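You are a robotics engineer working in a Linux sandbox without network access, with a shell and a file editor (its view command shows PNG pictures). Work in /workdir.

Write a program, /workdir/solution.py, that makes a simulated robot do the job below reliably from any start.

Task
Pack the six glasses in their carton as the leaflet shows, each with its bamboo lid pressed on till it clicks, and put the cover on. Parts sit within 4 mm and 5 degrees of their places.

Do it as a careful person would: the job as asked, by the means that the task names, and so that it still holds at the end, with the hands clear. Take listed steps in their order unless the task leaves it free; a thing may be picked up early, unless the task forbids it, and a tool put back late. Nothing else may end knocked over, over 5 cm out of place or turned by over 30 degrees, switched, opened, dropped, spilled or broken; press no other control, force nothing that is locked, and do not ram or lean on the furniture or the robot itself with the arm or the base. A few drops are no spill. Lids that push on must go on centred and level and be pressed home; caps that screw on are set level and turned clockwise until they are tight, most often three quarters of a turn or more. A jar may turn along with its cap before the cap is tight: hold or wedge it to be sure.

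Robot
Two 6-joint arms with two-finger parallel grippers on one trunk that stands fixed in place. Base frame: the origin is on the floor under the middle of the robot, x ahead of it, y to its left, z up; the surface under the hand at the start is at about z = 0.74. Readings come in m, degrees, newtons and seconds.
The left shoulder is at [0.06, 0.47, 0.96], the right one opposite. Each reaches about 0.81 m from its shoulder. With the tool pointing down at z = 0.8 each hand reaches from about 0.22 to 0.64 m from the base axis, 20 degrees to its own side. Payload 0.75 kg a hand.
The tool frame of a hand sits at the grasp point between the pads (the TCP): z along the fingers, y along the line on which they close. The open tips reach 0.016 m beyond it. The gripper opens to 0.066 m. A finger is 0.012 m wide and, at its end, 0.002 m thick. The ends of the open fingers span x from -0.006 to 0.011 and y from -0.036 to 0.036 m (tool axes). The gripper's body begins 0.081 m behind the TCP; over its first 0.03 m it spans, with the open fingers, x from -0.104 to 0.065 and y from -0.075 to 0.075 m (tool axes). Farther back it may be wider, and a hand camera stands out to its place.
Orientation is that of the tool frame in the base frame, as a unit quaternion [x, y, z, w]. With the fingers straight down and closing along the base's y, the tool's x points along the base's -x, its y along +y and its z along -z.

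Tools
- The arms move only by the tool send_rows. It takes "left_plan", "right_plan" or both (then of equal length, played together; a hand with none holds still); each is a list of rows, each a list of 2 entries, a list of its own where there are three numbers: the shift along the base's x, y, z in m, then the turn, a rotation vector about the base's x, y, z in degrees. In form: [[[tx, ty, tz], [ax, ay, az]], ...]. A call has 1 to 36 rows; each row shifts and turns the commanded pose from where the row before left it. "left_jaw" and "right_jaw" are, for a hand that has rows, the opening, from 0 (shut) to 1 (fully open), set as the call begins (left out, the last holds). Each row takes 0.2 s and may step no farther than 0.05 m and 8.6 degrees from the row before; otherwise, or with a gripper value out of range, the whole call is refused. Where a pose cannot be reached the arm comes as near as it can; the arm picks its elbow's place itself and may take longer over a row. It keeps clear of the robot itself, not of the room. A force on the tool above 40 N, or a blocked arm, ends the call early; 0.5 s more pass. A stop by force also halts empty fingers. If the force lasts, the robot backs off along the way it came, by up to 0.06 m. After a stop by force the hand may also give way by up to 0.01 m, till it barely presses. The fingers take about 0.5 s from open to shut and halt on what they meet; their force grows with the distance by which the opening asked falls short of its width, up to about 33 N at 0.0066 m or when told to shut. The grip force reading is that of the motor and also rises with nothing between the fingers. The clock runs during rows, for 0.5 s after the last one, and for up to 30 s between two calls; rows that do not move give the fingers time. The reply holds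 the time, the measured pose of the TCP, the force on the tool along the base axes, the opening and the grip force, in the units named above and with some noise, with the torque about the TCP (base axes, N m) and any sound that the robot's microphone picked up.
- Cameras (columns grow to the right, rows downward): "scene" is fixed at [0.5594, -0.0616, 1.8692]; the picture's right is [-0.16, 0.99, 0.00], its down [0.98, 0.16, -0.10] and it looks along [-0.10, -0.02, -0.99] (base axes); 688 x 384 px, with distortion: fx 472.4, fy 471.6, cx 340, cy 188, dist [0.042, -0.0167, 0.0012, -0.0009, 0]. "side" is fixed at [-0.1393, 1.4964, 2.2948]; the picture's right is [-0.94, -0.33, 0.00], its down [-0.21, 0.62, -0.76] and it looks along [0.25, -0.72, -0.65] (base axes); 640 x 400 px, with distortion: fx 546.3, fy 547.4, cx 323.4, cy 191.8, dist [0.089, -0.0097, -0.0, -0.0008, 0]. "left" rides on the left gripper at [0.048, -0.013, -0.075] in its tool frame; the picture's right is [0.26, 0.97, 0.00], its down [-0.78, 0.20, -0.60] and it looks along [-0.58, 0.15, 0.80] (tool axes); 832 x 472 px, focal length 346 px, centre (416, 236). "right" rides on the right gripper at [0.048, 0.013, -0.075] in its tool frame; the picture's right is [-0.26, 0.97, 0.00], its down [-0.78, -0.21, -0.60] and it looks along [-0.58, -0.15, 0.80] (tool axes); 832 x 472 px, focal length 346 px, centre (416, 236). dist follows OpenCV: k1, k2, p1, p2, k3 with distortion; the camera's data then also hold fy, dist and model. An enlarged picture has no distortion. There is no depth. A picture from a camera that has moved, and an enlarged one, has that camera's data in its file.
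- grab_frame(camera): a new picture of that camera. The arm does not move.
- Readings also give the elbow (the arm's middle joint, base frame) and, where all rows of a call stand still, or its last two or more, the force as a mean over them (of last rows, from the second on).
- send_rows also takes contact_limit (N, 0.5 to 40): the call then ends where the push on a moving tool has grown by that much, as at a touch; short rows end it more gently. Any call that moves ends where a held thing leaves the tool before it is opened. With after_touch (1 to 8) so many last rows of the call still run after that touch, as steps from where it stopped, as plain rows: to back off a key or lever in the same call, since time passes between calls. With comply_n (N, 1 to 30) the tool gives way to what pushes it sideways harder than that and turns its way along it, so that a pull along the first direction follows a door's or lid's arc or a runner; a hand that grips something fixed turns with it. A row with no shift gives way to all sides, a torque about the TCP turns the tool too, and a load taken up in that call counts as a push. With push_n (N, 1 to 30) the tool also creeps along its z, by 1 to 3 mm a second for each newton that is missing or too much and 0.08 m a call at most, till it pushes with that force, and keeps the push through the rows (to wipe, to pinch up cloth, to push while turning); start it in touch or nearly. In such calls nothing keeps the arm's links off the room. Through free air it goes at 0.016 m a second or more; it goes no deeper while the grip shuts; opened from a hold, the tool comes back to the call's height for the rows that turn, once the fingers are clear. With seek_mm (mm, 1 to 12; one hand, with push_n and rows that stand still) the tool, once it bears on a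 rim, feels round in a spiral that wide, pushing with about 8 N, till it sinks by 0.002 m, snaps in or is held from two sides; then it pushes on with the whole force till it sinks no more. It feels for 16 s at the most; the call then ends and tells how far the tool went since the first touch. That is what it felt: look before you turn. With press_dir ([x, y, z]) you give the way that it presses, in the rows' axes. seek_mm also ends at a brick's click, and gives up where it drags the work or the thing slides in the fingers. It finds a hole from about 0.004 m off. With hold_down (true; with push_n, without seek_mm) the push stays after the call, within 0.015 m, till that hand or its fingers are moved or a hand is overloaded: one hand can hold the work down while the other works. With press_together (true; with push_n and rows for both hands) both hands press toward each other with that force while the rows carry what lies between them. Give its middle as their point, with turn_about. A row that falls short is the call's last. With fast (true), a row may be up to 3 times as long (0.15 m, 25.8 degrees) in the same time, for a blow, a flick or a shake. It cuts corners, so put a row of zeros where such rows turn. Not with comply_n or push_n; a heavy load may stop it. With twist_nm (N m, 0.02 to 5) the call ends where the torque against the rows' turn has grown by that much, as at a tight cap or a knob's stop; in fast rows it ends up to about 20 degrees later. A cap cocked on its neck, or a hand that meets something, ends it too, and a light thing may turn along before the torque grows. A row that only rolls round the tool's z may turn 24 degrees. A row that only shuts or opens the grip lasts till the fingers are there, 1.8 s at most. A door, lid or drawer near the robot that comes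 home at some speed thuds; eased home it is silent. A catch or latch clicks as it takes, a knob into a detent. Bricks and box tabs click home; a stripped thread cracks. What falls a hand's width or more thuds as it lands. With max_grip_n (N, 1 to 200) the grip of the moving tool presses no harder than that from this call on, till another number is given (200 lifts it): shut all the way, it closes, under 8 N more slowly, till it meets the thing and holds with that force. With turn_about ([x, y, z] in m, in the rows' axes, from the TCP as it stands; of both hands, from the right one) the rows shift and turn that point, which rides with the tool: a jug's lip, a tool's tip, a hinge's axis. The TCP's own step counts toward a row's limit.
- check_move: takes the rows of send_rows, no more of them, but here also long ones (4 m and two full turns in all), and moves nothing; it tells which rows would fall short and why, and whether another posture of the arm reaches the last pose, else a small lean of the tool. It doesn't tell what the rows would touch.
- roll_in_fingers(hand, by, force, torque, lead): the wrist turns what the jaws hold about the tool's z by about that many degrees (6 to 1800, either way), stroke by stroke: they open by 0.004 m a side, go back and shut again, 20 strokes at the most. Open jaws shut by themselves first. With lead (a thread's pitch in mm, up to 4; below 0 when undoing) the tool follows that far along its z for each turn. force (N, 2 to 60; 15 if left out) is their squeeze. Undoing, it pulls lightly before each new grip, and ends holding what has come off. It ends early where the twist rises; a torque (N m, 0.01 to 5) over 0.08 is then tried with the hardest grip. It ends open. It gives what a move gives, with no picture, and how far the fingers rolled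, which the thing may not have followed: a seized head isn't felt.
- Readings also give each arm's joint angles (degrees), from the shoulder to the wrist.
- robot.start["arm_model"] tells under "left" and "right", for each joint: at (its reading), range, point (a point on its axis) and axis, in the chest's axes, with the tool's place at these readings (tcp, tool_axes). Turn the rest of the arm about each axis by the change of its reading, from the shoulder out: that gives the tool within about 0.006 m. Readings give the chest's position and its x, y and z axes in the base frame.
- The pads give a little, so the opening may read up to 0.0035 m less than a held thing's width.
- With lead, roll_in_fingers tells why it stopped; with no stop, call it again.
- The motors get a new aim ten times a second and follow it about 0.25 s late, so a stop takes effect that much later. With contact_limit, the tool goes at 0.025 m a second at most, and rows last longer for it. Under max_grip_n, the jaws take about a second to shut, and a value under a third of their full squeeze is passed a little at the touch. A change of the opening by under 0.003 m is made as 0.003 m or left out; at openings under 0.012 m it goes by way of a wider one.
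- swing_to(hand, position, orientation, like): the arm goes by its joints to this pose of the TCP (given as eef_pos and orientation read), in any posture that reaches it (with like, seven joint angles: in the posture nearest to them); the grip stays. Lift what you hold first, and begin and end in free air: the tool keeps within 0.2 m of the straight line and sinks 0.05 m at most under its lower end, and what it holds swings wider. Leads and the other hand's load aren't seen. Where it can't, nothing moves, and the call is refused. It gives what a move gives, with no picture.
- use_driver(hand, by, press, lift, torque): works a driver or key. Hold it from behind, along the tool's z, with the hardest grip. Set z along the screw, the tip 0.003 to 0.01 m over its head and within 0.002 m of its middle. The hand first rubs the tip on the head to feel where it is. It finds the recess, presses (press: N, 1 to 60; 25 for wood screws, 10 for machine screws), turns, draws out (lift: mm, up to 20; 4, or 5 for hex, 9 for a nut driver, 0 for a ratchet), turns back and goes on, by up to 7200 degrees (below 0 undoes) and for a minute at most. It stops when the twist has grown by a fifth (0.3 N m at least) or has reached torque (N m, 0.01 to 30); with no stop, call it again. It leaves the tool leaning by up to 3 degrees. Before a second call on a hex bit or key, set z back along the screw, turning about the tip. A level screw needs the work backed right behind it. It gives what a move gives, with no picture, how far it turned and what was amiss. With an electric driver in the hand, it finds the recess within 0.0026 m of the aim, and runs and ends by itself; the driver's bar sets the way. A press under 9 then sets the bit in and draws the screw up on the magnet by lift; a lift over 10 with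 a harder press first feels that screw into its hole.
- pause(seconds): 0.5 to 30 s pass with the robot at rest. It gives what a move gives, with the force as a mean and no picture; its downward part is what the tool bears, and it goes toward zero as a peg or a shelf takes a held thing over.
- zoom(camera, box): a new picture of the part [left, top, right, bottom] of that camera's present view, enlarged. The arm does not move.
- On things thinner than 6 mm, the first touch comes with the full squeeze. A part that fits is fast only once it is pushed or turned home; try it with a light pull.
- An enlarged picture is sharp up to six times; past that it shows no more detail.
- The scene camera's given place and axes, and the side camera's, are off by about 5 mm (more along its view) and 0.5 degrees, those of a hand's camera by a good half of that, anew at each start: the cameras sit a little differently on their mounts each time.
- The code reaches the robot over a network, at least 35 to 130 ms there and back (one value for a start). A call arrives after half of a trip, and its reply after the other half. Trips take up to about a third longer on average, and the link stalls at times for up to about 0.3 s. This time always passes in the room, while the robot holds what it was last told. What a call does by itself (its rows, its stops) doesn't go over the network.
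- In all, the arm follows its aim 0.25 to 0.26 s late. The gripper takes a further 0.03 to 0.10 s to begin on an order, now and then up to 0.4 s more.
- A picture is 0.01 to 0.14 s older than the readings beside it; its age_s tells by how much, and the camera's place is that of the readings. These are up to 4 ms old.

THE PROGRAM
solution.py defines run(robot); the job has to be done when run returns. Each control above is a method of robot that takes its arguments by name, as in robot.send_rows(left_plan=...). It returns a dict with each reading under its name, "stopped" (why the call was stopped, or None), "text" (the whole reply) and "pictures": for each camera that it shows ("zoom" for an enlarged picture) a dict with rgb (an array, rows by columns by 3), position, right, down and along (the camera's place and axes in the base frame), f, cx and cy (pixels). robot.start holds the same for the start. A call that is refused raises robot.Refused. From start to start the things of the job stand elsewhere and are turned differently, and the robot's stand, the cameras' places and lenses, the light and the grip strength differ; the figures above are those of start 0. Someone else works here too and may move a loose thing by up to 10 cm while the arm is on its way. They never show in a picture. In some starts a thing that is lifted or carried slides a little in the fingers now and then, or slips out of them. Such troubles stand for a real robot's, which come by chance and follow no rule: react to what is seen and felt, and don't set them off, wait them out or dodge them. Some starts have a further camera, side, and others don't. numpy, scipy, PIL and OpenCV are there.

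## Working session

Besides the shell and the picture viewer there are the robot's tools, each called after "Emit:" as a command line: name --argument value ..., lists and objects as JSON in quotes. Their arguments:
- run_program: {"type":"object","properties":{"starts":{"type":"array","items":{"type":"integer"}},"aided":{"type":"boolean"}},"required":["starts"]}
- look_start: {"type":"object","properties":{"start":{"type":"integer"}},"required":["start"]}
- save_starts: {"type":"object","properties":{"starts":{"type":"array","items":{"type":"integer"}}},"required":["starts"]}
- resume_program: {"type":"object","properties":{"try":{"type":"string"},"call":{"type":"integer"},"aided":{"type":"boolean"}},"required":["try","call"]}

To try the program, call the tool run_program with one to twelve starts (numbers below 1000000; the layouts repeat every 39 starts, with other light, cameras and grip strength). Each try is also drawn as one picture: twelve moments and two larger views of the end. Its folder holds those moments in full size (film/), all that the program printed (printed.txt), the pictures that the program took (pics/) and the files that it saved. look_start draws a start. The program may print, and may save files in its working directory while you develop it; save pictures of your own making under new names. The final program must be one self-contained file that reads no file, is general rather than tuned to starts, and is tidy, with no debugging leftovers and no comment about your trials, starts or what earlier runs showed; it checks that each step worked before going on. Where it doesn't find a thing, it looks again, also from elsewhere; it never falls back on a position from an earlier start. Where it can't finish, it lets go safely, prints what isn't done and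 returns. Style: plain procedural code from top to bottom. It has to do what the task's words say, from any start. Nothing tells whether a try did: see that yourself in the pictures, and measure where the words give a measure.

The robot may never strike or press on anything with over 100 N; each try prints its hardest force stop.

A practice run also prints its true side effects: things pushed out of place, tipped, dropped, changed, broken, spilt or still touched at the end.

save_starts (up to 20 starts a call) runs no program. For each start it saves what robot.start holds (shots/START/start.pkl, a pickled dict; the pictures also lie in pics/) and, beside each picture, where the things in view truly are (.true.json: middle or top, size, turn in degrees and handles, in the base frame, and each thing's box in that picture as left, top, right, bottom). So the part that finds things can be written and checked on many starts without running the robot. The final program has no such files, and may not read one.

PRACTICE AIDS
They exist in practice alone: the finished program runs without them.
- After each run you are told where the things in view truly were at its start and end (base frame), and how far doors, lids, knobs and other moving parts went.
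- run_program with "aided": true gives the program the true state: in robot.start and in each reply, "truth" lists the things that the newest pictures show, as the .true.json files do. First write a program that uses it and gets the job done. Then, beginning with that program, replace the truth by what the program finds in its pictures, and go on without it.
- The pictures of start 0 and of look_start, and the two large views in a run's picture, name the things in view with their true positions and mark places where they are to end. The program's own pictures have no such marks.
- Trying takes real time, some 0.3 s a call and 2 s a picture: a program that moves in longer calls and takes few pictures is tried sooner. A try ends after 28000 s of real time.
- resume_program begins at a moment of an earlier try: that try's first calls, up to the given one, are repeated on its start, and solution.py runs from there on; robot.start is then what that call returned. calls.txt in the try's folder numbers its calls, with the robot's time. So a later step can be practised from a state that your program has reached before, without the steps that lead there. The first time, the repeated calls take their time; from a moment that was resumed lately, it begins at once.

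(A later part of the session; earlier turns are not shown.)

```bash
cd /workdir && cat src/c_filter.py src/d_vision.py
```

```text
# ---------------------------------------------------------------- the filter

def spread(shift, angle):
    """Six standard deviations from millimetres and degrees, each one number or three."""
    return np.r_[np.broadcast_to(shift, 3) * MM, np.radians(np.broadcast_to(angle, 3))]


def new_slot(sigma):
    """Adds six errors to the filter and returns their place in it."""
    size = len(STATE["mean"])
    STATE["mean"] = np.r_[STATE["mean"], np.zeros(6)]
    STATE["cov"] = np.pad(STATE["cov"], (0, 6))
    slot = slice(size, size + 6)
    STATE["cov"][slot, slot] = np.diag(sigma ** 2)
    return slot


def forget(slot, sigma, keep=0.0):
    """Lets errors fade to the share keep, and makes up for the rest with fresh doubt."""
    STATE["mean"][slot] *= keep
    STATE["cov"][slot, :] *= keep
    STATE["cov"][:, slot] *= keep
    STATE["cov"][slot, slot] += (1 - keep ** 2) * np.diag(sigma ** 2)


def add_thing(name, kind, base, sigma, parent=None):
    slot = THINGS[name]["slot"] if name in THINGS else new_slot(sigma)
    forget(slot, sigma)
    THINGS[name] = dict(kind=kind, shape=KINDS[kind]["shape"] if kind in KINDS else None,
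                        parent=parent, base=base, slot=slot, known=True)


def offset(slot):
    error = STATE["mean"][slot]
    return pose(turn(error[3:]), error[:3])


def true_joints(hand):
    return STATE["joints"][hand] + np.degrees(STATE["mean"][STATE["joint slot"][hand]])


def place(name):
    """The best estimate of a thing's pose in the base frame."""
    thing = THINGS[name]
    if name in SIDE:
        return chain(name, true_joints(name))[0] @ offset(thing["slot"])
    local = thing["base"] @ offset(thing["slot"])
    return place(thing["parent"]) @ local if thing["parent"] else local


def frame_twists(frame, point):
    """How a point shifts and turns, in base axes, with small errors in the axes of a frame."""
    axes = frame[:3, :3]
    return np.block([[axes, np.cross(axes.T, point - frame[:3, 3]).T], [np.zeros((3, 3)), axes]])


def twists(name, point):
    """How a point that rides with a thing shifts and turns with each error in the filter."""
    if name is None:
        return np.zeros((6, len(STATE["mean"])))
    result = twists(THINGS[name]["parent"], point)
    result[:, THINGS[name]["slot"]] = frame_twists(place(name), point)
    if name in SIDE:
        _, pivots, axes = chain(name, true_joints(name))
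        result[:, STATE["joint slot"][name]] = np.c_[np.cross(axes, point - pivots), axes].T
    return result


def attach(name, parent):
    """From now on the thing rides with parent: a hand, another thing or, with None, the table."""
    thing, frame = THINGS[name], place(name)
    change = np.eye(len(STATE["mean"]))
    change[thing["slot"]] = (frame_twists(frame, frame[:3, 3]).T
                             @ (twists(name, frame[:3, 3]) - twists(parent, frame[:3, 3])))
    STATE["cov"] = change @ STATE["cov"] @ change.T
    STATE["mean"][thing["slot"]] = 0
    thing.update(parent=parent, base=inverse(place(parent)) @ frame if parent else frame)


def doubt(name, shift):
    """Allows that a thing has moved by about so many millimetres, in the ways that it is free to."""
    thing = THINGS[name]
    spin = 0.7 if KINDS[thing["kind"]]["period"] else 0.001
    if thing["parent"] in SIDE:
        origin, rock = thing["base"][:3, 3], 0.2 + 10 * STATE["reply"][thing["parent"] + "_width"]
        ways = (frame_twists(thing["base"], origin).T @ frame_twists(pose(position=PAD), origin)
                * spread((1, 0.15, 1), (rock, 0.7, 0.12)))
    elif thing["parent"] is None or thing["kind"] == "glass":
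        ways = np.diag(spread((1, 1, 0.01), (0.005, 0.005, spin)))
    else:
        ways = np.diag(spread(1, (0.7, 0.7, spin)))
    STATE["cov"][thing["slot"], thing["slot"]] += shift ** 2 * ways @ ways.T


def reset(name, frame, parent, shift):
    """Drops what was known of a thing: it is at this pose in the frame of parent, give or take the shift."""
    add_thing(name, THINGS[name]["kind"], frame, spread(0.15, (0.1, 0.1, 0.1)), parent)
    doubt(name, shift)


def take_readings(reply):
    """Notes where the arms are read to be. What the joint offsets leave unexplained fades as they move."""
    STATE["reply"] = reply
    for hand in SIDE:
        read = pose(Rotation.from_quat(reply[hand + "_orientation"]).as_matrix(), reply[hand + "_eef_pos"])
        joints = joints_for(hand, read)
        travel = np.abs(joints - STATE["joints"].get(hand, joints)).max()
        forget(THINGS[hand]["slot"], spread(0.4, 0.15), np.exp(-travel / 20))
        slot = STATE["joint slot"][hand]
        STATE["cov"][slot, slot] += np.eye(6) * np.radians(0.004) ** 2 * travel
        STATE["read"][hand], STATE["joints"][hand] = read, joints
        THINGS[hand]["shape"] = gripper_shape(round(reply[hand + "_width"] / MM * 2) / 2)


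def camera_pose(picture):
    axes = np.array([picture["right"], picture["down"], picture["along"]]).T
    return pose(Rotation.from_matrix(axes).as_matrix(), picture["position"])


def start_filter(robot):
    STATE.clear()
    THINGS.clear()
    STATE.update(robot=robot, mean=np.zeros(0), cov=np.zeros((0, 0)), joints={}, read={}, lens={},
                 random=np.random.default_rng(0))
    STATE["jitter"] = new_slot(spread(1, 1))
    STATE["joint slot"] = {hand: new_slot(np.radians([0.7, 0.8, 0.8, 2.2, 1.5, 2.2])) for hand in SIDE}
    for hand in SIDE:
        add_thing(hand, "hand", None, spread(0.4, 0.15))
    take_readings(robot.start)
    add_thing("room", "room", np.eye(4), spread(0.01, 0.001))
    THINGS["room"]["shape"] = room_shape(200)
    for kind in KINDS:
        for name in names_of(kind):
            add_thing(name, kind, np.eye(4), spread(1, 1))
            THINGS[name]["known"] = False
    for camera, picture in robot.start["pictures"].items():
        STATE["lens"][camera] = picture
        if camera in SIDE:
            mount = inverse(STATE["read"][camera]) @ camera_pose(picture)
            add_thing(camera + " camera", "camera", mount, spread((2.2, 2.2, 4), 0.22), camera)
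        else:
            add_thing(camera + " camera", "camera", camera_pose(picture), spread((5, 5, 10), 0.5))


def saved_filter():
    return STATE["mean"].copy(), STATE["cov"].copy()


def restore_filter(saved):
    STATE["mean"], STATE["cov"] = saved[0].copy(), saved[1].copy()


# ---------------------------------------------------------------- fitting a model to a picture

def project(picture, camera, points):
    local = apply(inverse(camera), points)
    depth = np.maximum(local[:, 2:], 0.005)
    return local[:, :2] / depth * picture["f"] + [picture["cx"] - 0.5, picture["cy"] - 0.5]


def rays_through(picture, camera, pixels):
    rays = np.c_[(pixels - [picture["cx"] - 0.5, picture["cy"] - 0.5]) / picture["f"], np.ones(len(pixels))]
    return rays @ camera[:3, :3].T / np.linalg.norm(rays, axis=1, keepdims=True)


def sample(picture, pixels):
    """Log colours at pixels; their differences do not depend on exposure or colour cast."""
    if "log" not in picture:
        picture["log"] = np.log(cv2.GaussianBlur(picture["rgb"].astype(np.float32), (0, 0), 0.6) + 12)
    pixels = np.clip(pixels, -10, 10000).astype(np.float32)
    return cv2.remap(picture["log"], pixels[..., 0], pixels[..., 1], cv2.INTER_LINEAR, borderMode=cv2.BORDER_REPLICATE)


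@lru_cache(maxsize=64)
def arm_shape(hand, joints):
    _, pivots, axes = chain(hand, joints)
    links = []
    for a, b, across, half in ((pivots[1], pivots[2], axes[1], 0.045), (pivots[2], pivots[3], axes[2], 0.035)):
        over = np.cross(across, b - a) / np.linalg.norm(b - a)
        links.append(solid([(end + half * (i * across + j * over)) / MM
                            for end in (a, b) for i in (1, -1) for j in (1, -1)], BLACK, False))
    return shape_of(links)


def bodies(ignore=()):
    """Pose and solid of every part of every known thing and of the arms."""
    result = []
    for name, thing in THINGS.items():
        if thing["shape"] and thing["known"] and name not in ignore:
            frame = place(name)
            result += [(frame, s) for s in thing["shape"]["solids"]]
            if name in SIDE:
                result += [(np.eye(4), s) for s in arm_shape(name, tuple(true_joints(name).round()))["solids"]]
    return result


def cast(eye, rays, ignore):
    """Distance to the first body on each ray, and the log colour expected there in light from above."""
    depth, opaque = np.full((2, len(rays)), 9.0)
    colour = np.tile(np.array(FLOOR_GREY, float), (len(rays), 1))
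    for frame, body in bodies(ignore):
        toward = apply(frame, body["centre"]) - eye
        cone = toward @ toward - body["radius"] ** 2
        near = np.flatnonzero(rays @ toward > (np.sqrt(cone) if cone > 0 else -9))
        if len(near) == 0:
            continue
        normals = body["planes"][:, :3] @ frame[:3, :3].T
        slope = rays[near] @ normals.T + 1e-12
        reach = (normals @ (frame[:3, 3] - eye) - body["planes"][:, 3]) / slope
        entries = np.where(slope < 0, reach, -9)
        entry = entries.max(1)
        hit = (entry > 0) & (entry < np.where(slope > 0, reach, 9).min(1)) & (entry < opaque[near])
        depth[near[hit]] = np.minimum(depth[near[hit]], entry[hit])
        if body["colour"] is not None:
            opaque[near[hit]] = entry[hit]
            light = 0.45 + 0.55 * np.maximum(normals[entries[hit].argmax(1), 2], 0)
            colour[near[hit]] = np.outer(light, body["colour"])
    return depth, np.log(colour + 12)


def expected_edges(name, picture):
    """The edge samples of a thing that should show in a picture.

    Each has a point, a pixel, a normal (a pixel long, or more where pixels are finer than the model),
    the colour step across it (zero where that is uncertain) and, on a glass's rim, the rim's half width.
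    """
    frame, camera = place(name) @ offset(STATE["jitter"]), place(picture["camera"])
    eye, is_glass = camera[:3, 3], THINGS[name]["kind"] == "glass"
    edges = THINGS[name]["shape"]["edges"]
    view = apply(inverse(frame), eye) - edges[:, :3]
    front_a, front_b = (view * edges[:, 6:9]).sum(1) > 0, (view * edges[:, 9:]).sum(1) > 0
    crease = (edges[:, 6:9] * edges[:, 9:]).sum(1) < 0.9
    edges = edges[np.where(crease, front_a | front_b, front_a != front_b)]
    pixels = project(picture, camera, apply(frame, edges[:, :3]))
    edges = edges[((pixels > 3) & (pixels < np.array(picture["rgb"].shape[1::-1]) - 4)).all(1)]
    edges = edges[::len(edges) // 700 + 1]
    points = apply(frame, edges[:, :3])
    pixels = project(picture, camera, points)
    along = project(picture, camera, points + 1e-5 * edges[:, 3:6] @ frame[:3, :3].T) - pixels
    normals = along[:, ::-1] * [-1, 1] / (np.linalg.norm(along, axis=1, keepdims=True) + 1e-12)
    outward = pixels - project(picture, camera, apply(frame, edges[:, :3] * [0, 0, 1]))
    normals[(normals * outward).sum(1) < 0] *= -1
    probes = np.vstack([pixels, pixels + 1.5 * normals, pixels - 1.5 * normals])
    depth, colour = cast(eye, rays_through(picture, camera, probes), [name] * is_glass)
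    depth, colour = depth.reshape(3, -1), colour.reshape(3, -1, 3)
    distance = np.linalg.norm(points - eye, axis=1)
    steps = colour[1] - colour[2]
    steps[is_glass | (np.linalg.norm(steps, axis=1) < 0.4)] = 0
    per_mm = picture["f"] * MM / ((points - eye) @ camera[:3, 2])
    unit = np.maximum(1, per_mm * (0.5 if is_glass else 0.3))
    rim = 1.15 * per_mm / unit * (is_glass & (edges[:, 2] > 105 * MM))
    shows = (depth[0] > distance - 0.7 * MM) & (depth.min(0) > distance - 15 * MM)
    return dict(points=points[shows], pixels=pixels[shows], normals=(normals * unit[:, None])[shows],
                steps=steps[shows], rim=rim[shows], sure=((rim > 0) | steps.any(1))[shows])


def seen_edges(picture, edges, reach):
    """Offsets along the normals, and weights, of the best matches in the picture for each edge sample."""
    offsets = np.arange(-reach - 1, reach + 2)
    normals, steps, rim = edges["normals"][:, None], edges["steps"], edges["rim"][:, None]

    def profile(shift):
        lines = edges["pixels"][:, None] + (offsets + shift)[..., None] * normals
        return sum(sample(picture, lines + k * normals[..., ::-1] * [1, -1]) for k in (-1.3, 0, 1.3)) / 3

    after, before = profile(rim + 1), profile(-rim - 1)
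    size, change = np.linalg.norm(steps, axis=1)[:, None] + 1e-9, np.linalg.norm(after - before, axis=2) + 1e-9
    signal = np.where(size > 0.1, np.einsum("ijk,ik->ij", after - before, steps) / size, change)
    weight = np.where(size > 0.1, np.minimum((signal - 0.06) / (0.15 * size), (signal / change - 0.3) / 0.4),
                      np.minimum((signal - 0.08) / 0.25, 0.5))
    if rim.any():
        ridge = np.mean([np.minimum(np.linalg.norm(inner - after, axis=2), np.linalg.norm(inner - before, axis=2))
                         for inner in (profile(k * rim) for k in (-0.55, 0, 0.55))], axis=0)
        outermost = change - np.maximum(*[np.linalg.norm(profile(rim + k) - after, axis=2) for k in (2.5, 4.5)])
        signal = np.where(rim > 0, ridge, change)
        weight = np.where(rim > 0, (ridge - 0.06) / 0.15, np.minimum(outermost / 0.15, 0.8))
    left, centre, right = signal[:, :-2], signal[:, 1:-1], signal[:, 2:]
    weight = np.clip(weight[:, 1:-1], 0, 1) * ((centre >= left) & (centre > right))
    where = offsets[1:-1] + 0.5 * (left - right) / np.minimum(left - 2 * centre + right, -1e-6)
    best = np.argsort(-weight * (1 + centre), axis=1)[:, :min(2 + reach // 4, 8)]
    return np.take_along_axis(where, best, 1), np.take_along_axis(weight, best, 1)


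def align(slopes, where, weight, centre, cov, blur, tries, worth):
    """The small motion that best lays the edges on their matches, annealed from many starting guesses."""
    firmness, size = np.linalg.inv(cov), len(centre)
    share = min(1.0, worth / len(slopes))
    guesses = np.zeros((tries, size))
    guesses[1:] = centre + 1.3 * STATE["random"].standard_normal((tries - 1, size)) @ np.linalg.cholesky(cov).T
    products = (slopes[:, :, None] * slopes[:, None]).reshape(len(slopes), -1)
    while True:
        for _ in range(2):
            near = weight * np.exp(-0.5 * ((where - (guesses @ slopes.T)[:, :, None]) / blur) ** 2)
            total = near.sum(2)
            trust = share / blur ** 2 / (total + 0.15)
            information = ((trust * total) @ products).reshape(-1, size, size)
            pull = (trust * (near * where).sum(2)) @ slopes + firmness @ centre
            guesses = np.linalg.solve(information + firmness, pull[..., None])[..., 0]
        surprise = np.einsum("ij,jk,ik->i", guesses - centre, firmness, guesses - centre)
        order = np.argsort(surprise / 2 - share * np.log(total + 0.15).sum(1))
        if blur <= 0.6:
            return guesses[order[0]], information[order[0]], surprise[order[0]]
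        guesses = guesses[order[:len(order) // 2 + 1]]
        blur = max(0.6, 0.65 * blur)


def sensitivity(name, picture, edges):
    """How the filter's errors move a thing against a camera, and how that motion shifts the edge samples."""
    camera, points, normals = place(picture["camera"]), edges["points"], edges["normals"]
    pivot = points.mean(0)
    relative = twists(name, pivot) - twists(picture["camera"], pivot)
    relative[:, STATE["jitter"]] = frame_twists(place(name), pivot)
    shifts = np.array([((project(picture, camera, points + 1e-6 * axis) - edges["pixels"]) * normals).sum(1)
                       for axis in np.eye(3)]).T / (1e-6 * (normals ** 2).sum(1, keepdims=True))
    return relative, np.c_[shifts, np.cross(points - pivot, shifts)]


def fit(name, pictures, least=0.55, near=False):
    """Fits a thing to pictures of one moment and, if the share least of its edges match, corrects the filter.

    Returns that share, or None where too little of the thing is in view. With near, the edges are
    only sought close to where they are expected.
    """
    forget(STATE["jitter"], spread(0.15, 0.1))
    prior, cov = STATE["mean"].copy(), STATE["cov"]
    for stage in (1 if near else 0, 1, 2):
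        views = [(picture, expected_edges(name, picture)) for picture in pictures]
        views = [(picture, edges) for picture, edges in views if edges["sure"].sum() >= 16]
        if not views:
            STATE["mean"] = prior
            return None
        relative, slopes = zip(*[sensitivity(name, *view) for view in views])
        relative, slopes = np.vstack(relative), block_diag(*slopes)
        relative_cov = relative @ cov @ relative.T
        doubt_px = np.sqrt(np.percentile(((slopes @ relative_cov) * slopes).sum(1), 90))
        reach = int(min(3.5 * doubt_px + 4, (70, 8, 4)[stage]))
        where, weight = map(np.vstack, zip(*[seen_edges(*view, reach) for view in views]))
        centre = relative @ (prior - STATE["mean"])
        tries = int(np.clip(8 * doubt_px, 1, 120)) if stage == 0 else 1
        blur = np.clip(doubt_px / 2, 1.2, (6, 2, 1.2)[stage])
        some = slice(None, None, 1 + (len(slopes) * tries) // 20000)
        worth = 1 if THINGS[name]["kind"] in SCENERY else 60 * len(views)
        motion, information, surprise = align(slopes[some], where[some], weight[some], centre, relative_cov,
                                              blur, tries, worth)
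        gain = cov @ relative.T @ np.linalg.inv(relative_cov)
        STATE["mean"] = prior + gain @ (motion - centre)
    matches = (weight * (np.abs(where - (slopes @ motion)[:, None]) < 1.2)).max(1)
    sure = np.concatenate([edges["sure"] for _, edges in views])
    share, STATE["evidence"] = matches[sure].mean(), (matches.sum(), len(matches))
    STATE["last fit"] = (sure.sum(), len(sure), share, matches.mean(), surprise, doubt_px)  # DEV
    if surprise > 40:
        share, STATE["evidence"] = 0.0, (0, len(matches))
    if share < least:
        STATE["mean"] = prior
        return share
    remaining = np.linalg.inv(np.linalg.inv(relative_cov) + information)
    STATE["cov"] = cov - gain @ (relative_cov - remaining) @ gain.T
    STATE["cov"] = (STATE["cov"] + STATE["cov"].T) / 2
    STATE["mean"][STATE["jitter"]] = 0
    return share


def follow(name, pictures, least=0.55):
    """Like fit, but takes the thing as shifted where that explains the pictures clearly better."""
    before = saved_filter()
    share = fit(name, pictures, least)
    for shift, enough in ((4, 0.88), (14, 0.6)):
        if share is None or share > enough:
            break
        best, evidence = saved_filter(), STATE["evidence"]
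        restore_filter(before)
        doubt(name, shift)
        shifted = fit(name, pictures, max(least, share + 0.05)) or 0
        matched, count = STATE["evidence"]
        if shifted >= max(least, share + 0.05) and matched > evidence[0] * count / evidence[1] + 0.04 * count + 6:
            trace("   shifted", name, shift, "%.2f > %.2f" % (shifted, share), np.round([*evidence, matched, count]))  # DEV
            share = shifted
        else:
            restore_filter(best)
            STATE["evidence"] = evidence
    return share
```

```bash
cd /workdir && cat src/e_search.py src/f_motion.py
```

```text
# ---------------------------------------------------------------- taking pictures and searching them

def zoomed(camera, box):
    picture = STATE["robot"].zoom(camera=camera, box=[int(round(b)) for b in box])["pictures"]["zoom"]
    return dict(picture, camera=camera + " camera")


def wide_picture(camera, low, high):
    """A sharp picture of the table between the corners low and high, pieced together from enlargements."""
    lens, frame = STATE["lens"][camera], place(camera + " camera")
    size = np.array(lens["rgb"].shape[1::-1])
    corners = np.array([(x, y, z) for x in (low[0], high[0]) for y in (low[1], high[1]) for z in (TABLE_Z, 0.86)])
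    outline = cv2.convexHull(project(lens, frame, corners).astype(np.float32))[:, 0]
    first, last = np.clip(outline.min(0), 0, size), np.clip(outline.max(0), 0, size)
    scale = np.clip(np.linalg.norm(corners.mean(0) - frame[:3, 3]) / lens["f"] / (0.9 * MM), 1.5, 6)
    piece = size / scale
    last = np.minimum(np.maximum(last, first + piece), size)
    first = np.minimum(first, last - piece)
    result = dict(camera=camera + " camera", f=scale * lens["f"],
                  cx=scale * (lens["cx"] - first[0]), cy=scale * (lens["cy"] - first[1]))
    canvas = np.zeros((*(scale * (last - first))[::-1].astype(int), 3), np.uint8)
    lefts, tops = (np.linspace(a, b - p, int(np.ceil((b - a - p) / (0.92 * p) - 1e-6)) + 1)
                   for a, b, p in zip(first, last, piece))
    for corner in [np.array([left, top]) for top in tops for left in lefts]:
        box = (corner + piece * np.array([(0, 0), (1, 0), (1, 1), (0, 1)])).astype(np.float32)
        if cv2.intersectConvexConvex(outline, box)[0] > 0:
            part = zoomed(camera, [*corner, *(corner + piece)])
            k = result["f"] / part["f"]
            warp = np.array([[k, 0, result["cx"] - 0.5 - k * (part["cx"] - 0.5)],
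                             [0, k, result["cy"] - 0.5 - k * (part["cy"] - 0.5)]])
            cv2.warpAffine(part["rgb"], warp, canvas.shape[1::-1], canvas, cv2.INTER_CUBIC, cv2.BORDER_TRANSPARENT)
    result["rgb"] = canvas
    note("picture", result)  # DEV
    return result


def top_outline(kind):
    """Points on a kind's outline at the height of its top face, and the way in which its tint falls off there."""
    edges = KINDS[kind]["shape"]["edges"]
    edges = edges[(np.abs(edges[:, 2] - KINDS[kind]["top"] * MM) < 1e-4) & (np.abs(edges[:, 5]) < 0.01)]
    points, outward = edges[:, :2], edges[:, 6:8] + edges[:, 9:11]
    outward = outward / np.linalg.norm(outward, axis=1, keepdims=True)
    if kind == "glass":
        return np.vstack([points + 1.2 * MM * outward, points - 1.2 * MM * outward]), np.vstack([-outward, outward])
    outer = ((points * outward).sum(1) > 0) | (kind != "tray")
    return points[outer], outward[outer]


def likely_poses(kind, picture, low, high, count):
    """The upright poses between the corners low and high where the top outline matches best, with their scores."""
    about = KINDS[kind]
    points, outward = top_outline(kind)
    margin = int(np.linalg.norm(points, axis=1).max() / MM) + 4
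    coarse = 4 if kind == "tray" else 2 if about["period"] else 1
    first = np.array(low) - margin * MM
    size = (np.subtract(high, low) / MM + 2 * margin).astype(int) // coarse * coarse
    support = TABLE_Z if kind in ("tray", "carton") else TRAY_Z
    xs, ys = np.meshgrid(first[0] + MM * np.arange(size[0]), first[1] + MM * np.arange(size[1]))
    plane = np.c_[xs.ravel(), ys.ravel(), np.full(xs.size, support + about["top"] * MM)]
    pixels = project(picture, place(picture["camera"]), plane).reshape(*xs.shape, 2)
    tint = cv2.GaussianBlur(sample(picture, pixels) @ np.float32(about["tint"]), (0, 0), 2 if kind == "tray" else 0.7)
    slope = np.dstack(np.gradient(tint)[::-1])
    slope /= np.linalg.norm(slope, axis=2, keepdims=True) + 0.03
    slope[((pixels < 0) | (pixels > picture["rgb"].shape[1::-1])).any(2)] = 0
    slope = cv2.resize(slope, None, fx=1 / coarse, fy=1 / coarse, interpolation=cv2.INTER_AREA)
    half = margin // coarse
    best, best_angle = -1, 0
    for angle in np.arange(0, max(about["period"], 1), 2.0):
        spin = about_z(angle)[:2, :2].T
        columns, rows = np.round(points @ spin / (coarse * MM) + half).astype(int).T
        template = np.zeros((2 * half + 1, 2 * half + 1, 2), np.float32)
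        np.add.at(template, (rows, columns), -outward @ spin / len(points))
        score = cv2.matchTemplate(slope, template, cv2.TM_CCORR)
        best_angle, best = np.where(score > best, angle, best_angle), np.maximum(score, best)
    peaks = np.argwhere(best == cv2.dilate(best, np.ones((11, 11))))
    peaks = peaks[np.argsort(-best[tuple(peaks.T)])[:count]]
    return [(best[row, column], pose(about_z(best_angle[row, column]),
                                     [*(first + (np.array([column, row]) + half + 0.5) * coarse * MM - MM / 2), support]))
            for row, column in peaks]


def leaflet_poses(picture):
    """Poses of the leaflet with a corner of its foot at a corner of the largest white patch."""
    rgb, camera = picture["rgb"], place(picture["camera"])
    table = np.median(rgb[rgb[:, :, 1] > 1.15 * rgb[:, :, 0]], axis=0)
    white = ((rgb[:, :, 0] > 1.4 * table[0]) & (rgb[:, :, 2] > 1.25 * table[2])).astype(np.uint8)
    result = []
    for patch in sorted(cv2.findContours(white, cv2.RETR_EXTERNAL, cv2.CHAIN_APPROX_SIMPLE)[0], key=cv2.contourArea)[-2:]:
        rays = rays_through(picture, camera, cv2.approxPolyDP(cv2.convexHull(patch), 5, True)[:, 0])
        corners = camera[:3, 3] + rays * (TABLE_Z - camera[2, 3]) / rays[:, 2:]
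        for a, b in zip(np.roll(corners, -1, 0), corners):
            if 0.15 < np.linalg.norm(b - a) < 0.46:
                result += [(0.8, pose(about_z(heading(b - a)), corner) @ pose(position=(x, 0.074, 0)))
                           for corner, x in ((a, 0.21), (b, -0.21))]
    return result


def footprint(name, frame=None):
    """The outline of a thing on the table, in millimetres."""
    corners = apply(place(name) if frame is None else frame, THINGS[name]["shape"]["corners"])
    return cv2.convexHull((corners[:, :2] / MM).astype(np.float32))


def depth_in(outline, point):
    """How far a point lies inside an outline; negative outside."""
    return cv2.pointPolygonTest(outline, (point[0] / MM, point[1] / MM), True) * MM


def standing(name, frame):
    """The frame set upright on the tray or the table under it."""
    on_tray = THINGS[name]["kind"] != "tray" and any(
        THINGS[tray]["known"] and depth_in(footprint(tray), frame[:2, 3]) > 0 for tray in names_of("tray"))
    return pose(about_z(heading(frame[:3, 0])), [*frame[:2, 3], TRAY_Z if on_tray else TABLE_Z])


def try_at(name, frame, picture):
    """Takes a thing as found if it fits the picture at this pose, where nothing else stands."""
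    kind, outline = THINGS[name]["kind"], footprint(name, frame)
    for other, thing in THINGS.items():
        if (thing["kind"] in KINDS and thing["known"] and thing["parent"] is None
                and (thing["kind"] == "tray") == (kind == "tray")
                and cv2.intersectConvexConvex(outline, footprint(other))[0] > 0.2 * cv2.contourArea(outline)):
            return 0
    reset(name, standing(name, frame), None, 30)
    share = fit(name, [picture], 0.45, near=kind != "leaflet") or 0
    THINGS[name]["known"] = share >= 0.45
    return share


def search(picture, low, high):
    """Looks between the corners low and high for the things whose place is not known."""
    for kind in KINDS:
        missing = [name for name in names_of(kind) if not THINGS[name]["known"]]
        if not missing:
            continue
        ranked, before = [], saved_filter()
        for score, frame in leaflet_poses(picture) if kind == "leaflet" else likely_poses(kind, picture, low, high, 16):
            if score > 0.35 and (len(ranked) < len(missing) + 3 or ranked[len(missing) - 1][0] < score + 1):
                ranked = sorted(ranked + [(score + try_at(missing[0], frame, picture), frame, score)], key=lambda r: -r[0])
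                THINGS[missing[0]]["known"] = False
                restore_filter(before)
        trace(kind, *["%.2f+%.2f" % (r[2], r[0] - r[2]) for r in ranked[:len(missing) + 2]])  # DEV
        for merit, frame, _ in ranked:
            if missing and merit > (1.15 if kind in SCENERY else 1.35) and try_at(missing[0], frame, picture) >= 0.45:
                missing.pop(0)


# ---------------------------------------------------------------- moving the arms

def call(control, **arguments):
    reply = getattr(STATE["robot"], control)(**arguments)
    take_readings(reply)
    STATE["clicks"] += any(sound in str(reply.get("heard")) for sound in ("snap", "click"))
    note("call", control, arguments, reply)  # DEV
    return reply


def start_servo():
    """Per joint: how far the command has to lead for the arm's weight, and by how much more to beat friction."""
    STATE["command"], STATE["clicks"] = {hand: None for hand in SIDE}, 0
    STATE["lead"] = {hand: np.array([[0, -1.1, -0.3, 0, 0, 0], [0.12, 0.85, 0.28, 0.13, 0.18, 0.2]]).T for hand in SIDE}
    STATE["lead cov"] = {hand: np.tile(np.diag([0.3, 0.08]) ** 2, (6, 1, 1)) for hand in SIDE}


def read_joints_for(hand, tool):
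    """What the joints will read when the tool truly is at this pose."""
    return (joints_for(hand, tool @ inverse(offset(THINGS[hand]["slot"])))
            - np.degrees(STATE["mean"][STATE["joint slot"][hand]]))


def anchor(hand):
    """Rows count from the last commanded pose, so this sets that pose to where the arm is."""
    tool = chain(hand, STATE["joints"][hand] + STATE["lead"][hand][:, 0])[0]
    call("swing_to", hand=hand, position=tool[:3, 3].tolist(), like=list(STATE["reply"][hand + "_joint angles"]),
         orientation=Rotation.from_matrix(tool[:3, :3]).as_quat().tolist())
    STATE["command"][hand] = tool


def play(hand, commands):
    """Commands one set of joint angles after the other."""
    if STATE["command"][hand] is None:
        anchor(hand)
    rows, last = [], STATE["command"][hand]
    for joints in commands:
        goal = chain(hand, joints)[0]
        distance, angle = apart(last, goal)
        count = int(max(distance / 0.048, angle / 8.4)) + 1
        rows += count * [[((goal[:3, 3] - last[:3, 3]) / count).tolist(),
                          (np.degrees(turn_vector(goal[:3, :3] @ last[:3, :3].T)) / count).tolist()]]
        last = goal
    STATE["command"][hand] = last
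    for first in range(0, len(rows), 36):
        stopped = call("send_rows", **{hand + "_plan": rows[first:first + 36]})["stopped"]
        if stopped:
            STATE["command"][hand] = None
            trace("STOPPED", hand, stopped)  # DEV
            raise Mishap(stopped)


def learn_lead(hand, direction, shortfall):
    scatter = (0.07, 0.13, 0.25, 0.11, 0.22, 0.13)
    for joint in np.flatnonzero(np.abs(direction) > 0.9):
        cov, row = STATE["lead cov"][hand][joint], np.array([1, direction[joint]])
        gain = cov @ row / (row @ cov @ row + scatter[joint] ** 2)
        STATE["lead"][hand][joint] += gain * np.clip(shortfall[joint], -1, 1)
        cov += np.diag([0.02, 0.01]) ** 2 - np.outer(gain, row @ cov)
    STATE["lead"][hand][:, 1] = np.maximum(STATE["lead"][hand][:, 1], 0.03)


def resistance(hand):
    """The upward force on a hand, as the motors feel it."""
    return STATE["reply"][hand + "_contact_force"][2]


def move(hand, poses, push=0.0, point=None):
    """Goes through the poses, leading each joint by its friction, and ends with the joints at rest.

    Where nothing holds the hand up, what is left of the way corrects the leads.
    With push, the command runs on by as much as it takes to press straight down at the point with that force.
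    """
    path = np.array([STATE["joints"][hand]] + [read_joints_for(hand, tool) for tool in poses])
    if push:
        _, pivots, axes = chain(hand, true_joints(hand))
        torque = np.cross(axes, point - pivots) @ [0, 0, -push]
        path = np.vstack([path, path[-1] + np.outer(eased(2 + int(push / 4)), torque / STIFFNESS)])
    directions = np.tanh(np.diff(path, axis=0) / 0.025)
    weight, friction = STATE["lead"][hand].T
    commands = list(path[1:] + weight + friction * directions)
    commands = [path[0] + weight + friction * directions[0]] * (len(poses) > 1) + commands
    STATE["lead cov"][hand][:, 0, 0] += (np.array([0.1, 1, 0.6, 0.2, 0.3, 0.1]) * apart(place(hand), poses[-1])[0]) ** 2
    play(hand, commands + [commands[-1]] * 2 + [path[-1] + weight])
    note("move", hand, path[0], path[-1], directions[-1], STATE["lead"][hand].copy(), STATE["joints"][hand], push,  # DEV
         held_by(hand), STATE["reply"][hand + "_contact_force"])  # DEV
    if not push and resistance(hand) < 1.8:
        learn_lead(hand, directions[-1], path[-1] - STATE["joints"][hand])


def eased(count):
    steps = np.arange(1, count + 1) / count
    return 0.5 * steps + 0.25 * (1 - np.cos(np.pi * steps))


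def line(start, goal, step=0.012):
    """Poses on the straight way from start to goal, about a step apart."""
    distance, angle = apart(start, goal)
    spin = turn_vector(goal[:3, :3] @ start[:3, :3].T)
    return [pose(turn(share * spin) @ start[:3, :3], start[:3, 3] + share * (goal[:3, 3] - start[:3, 3]))
            for share in eased(int(max(distance / step, angle / (250 * step))) + 1)]


def arc(hand, start, goal, step=0.028):
    """Poses from start to goal, swinging round the shoulder and turning the way that the wrist can."""
    ends = []
    for tool in (start, goal):
        arm, yaw = tool[:3, 3] - shoulder(hand), heading(tool[:3, 1]) - 90
        ends.append(np.r_[heading(arm), np.hypot(arm[0], arm[1]), arm[2], (yaw - heading(arm) + 180) % 360 - 180,
                          turn_vector(about_z(-yaw) @ tool[:3, :3] @ tool_pose((0, 0, 0))[:3, :3].T)])
    change = ends[1] - ends[0]
    length = max(apart(start, goal)[0] / step, (abs(change[0] + change[3]) + 57 * abs(change[5])) / (200 * step))
    return [pose(about_z(c[0] + c[3]) @ turn(c[4:]) @ tool_pose((0, 0, 0))[:3, :3],
                 shoulder(hand) + about_z(c[0]) @ [c[1], 0, c[2]])
            for c in ends[0] + np.outer(eased(int(length) + 1), change)]


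def glide(hand, goal, step=0.008, **options):
    move(hand, line(place(hand), goal, step), **options)


def set_jaw(hand, opening, force=200):
    """Opens or shuts the fingers and returns the width at which they end."""
    if STATE["command"][hand] is None:
        anchor(hand)
    call("send_rows", **{hand + "_plan": [[[0, 0, 0], [0, 0, 0]]], hand + "_jaw": float(np.clip(opening / 0.066, 0, 1))},
         max_grip_n=force)
    return STATE["reply"][hand + "_width"]
```

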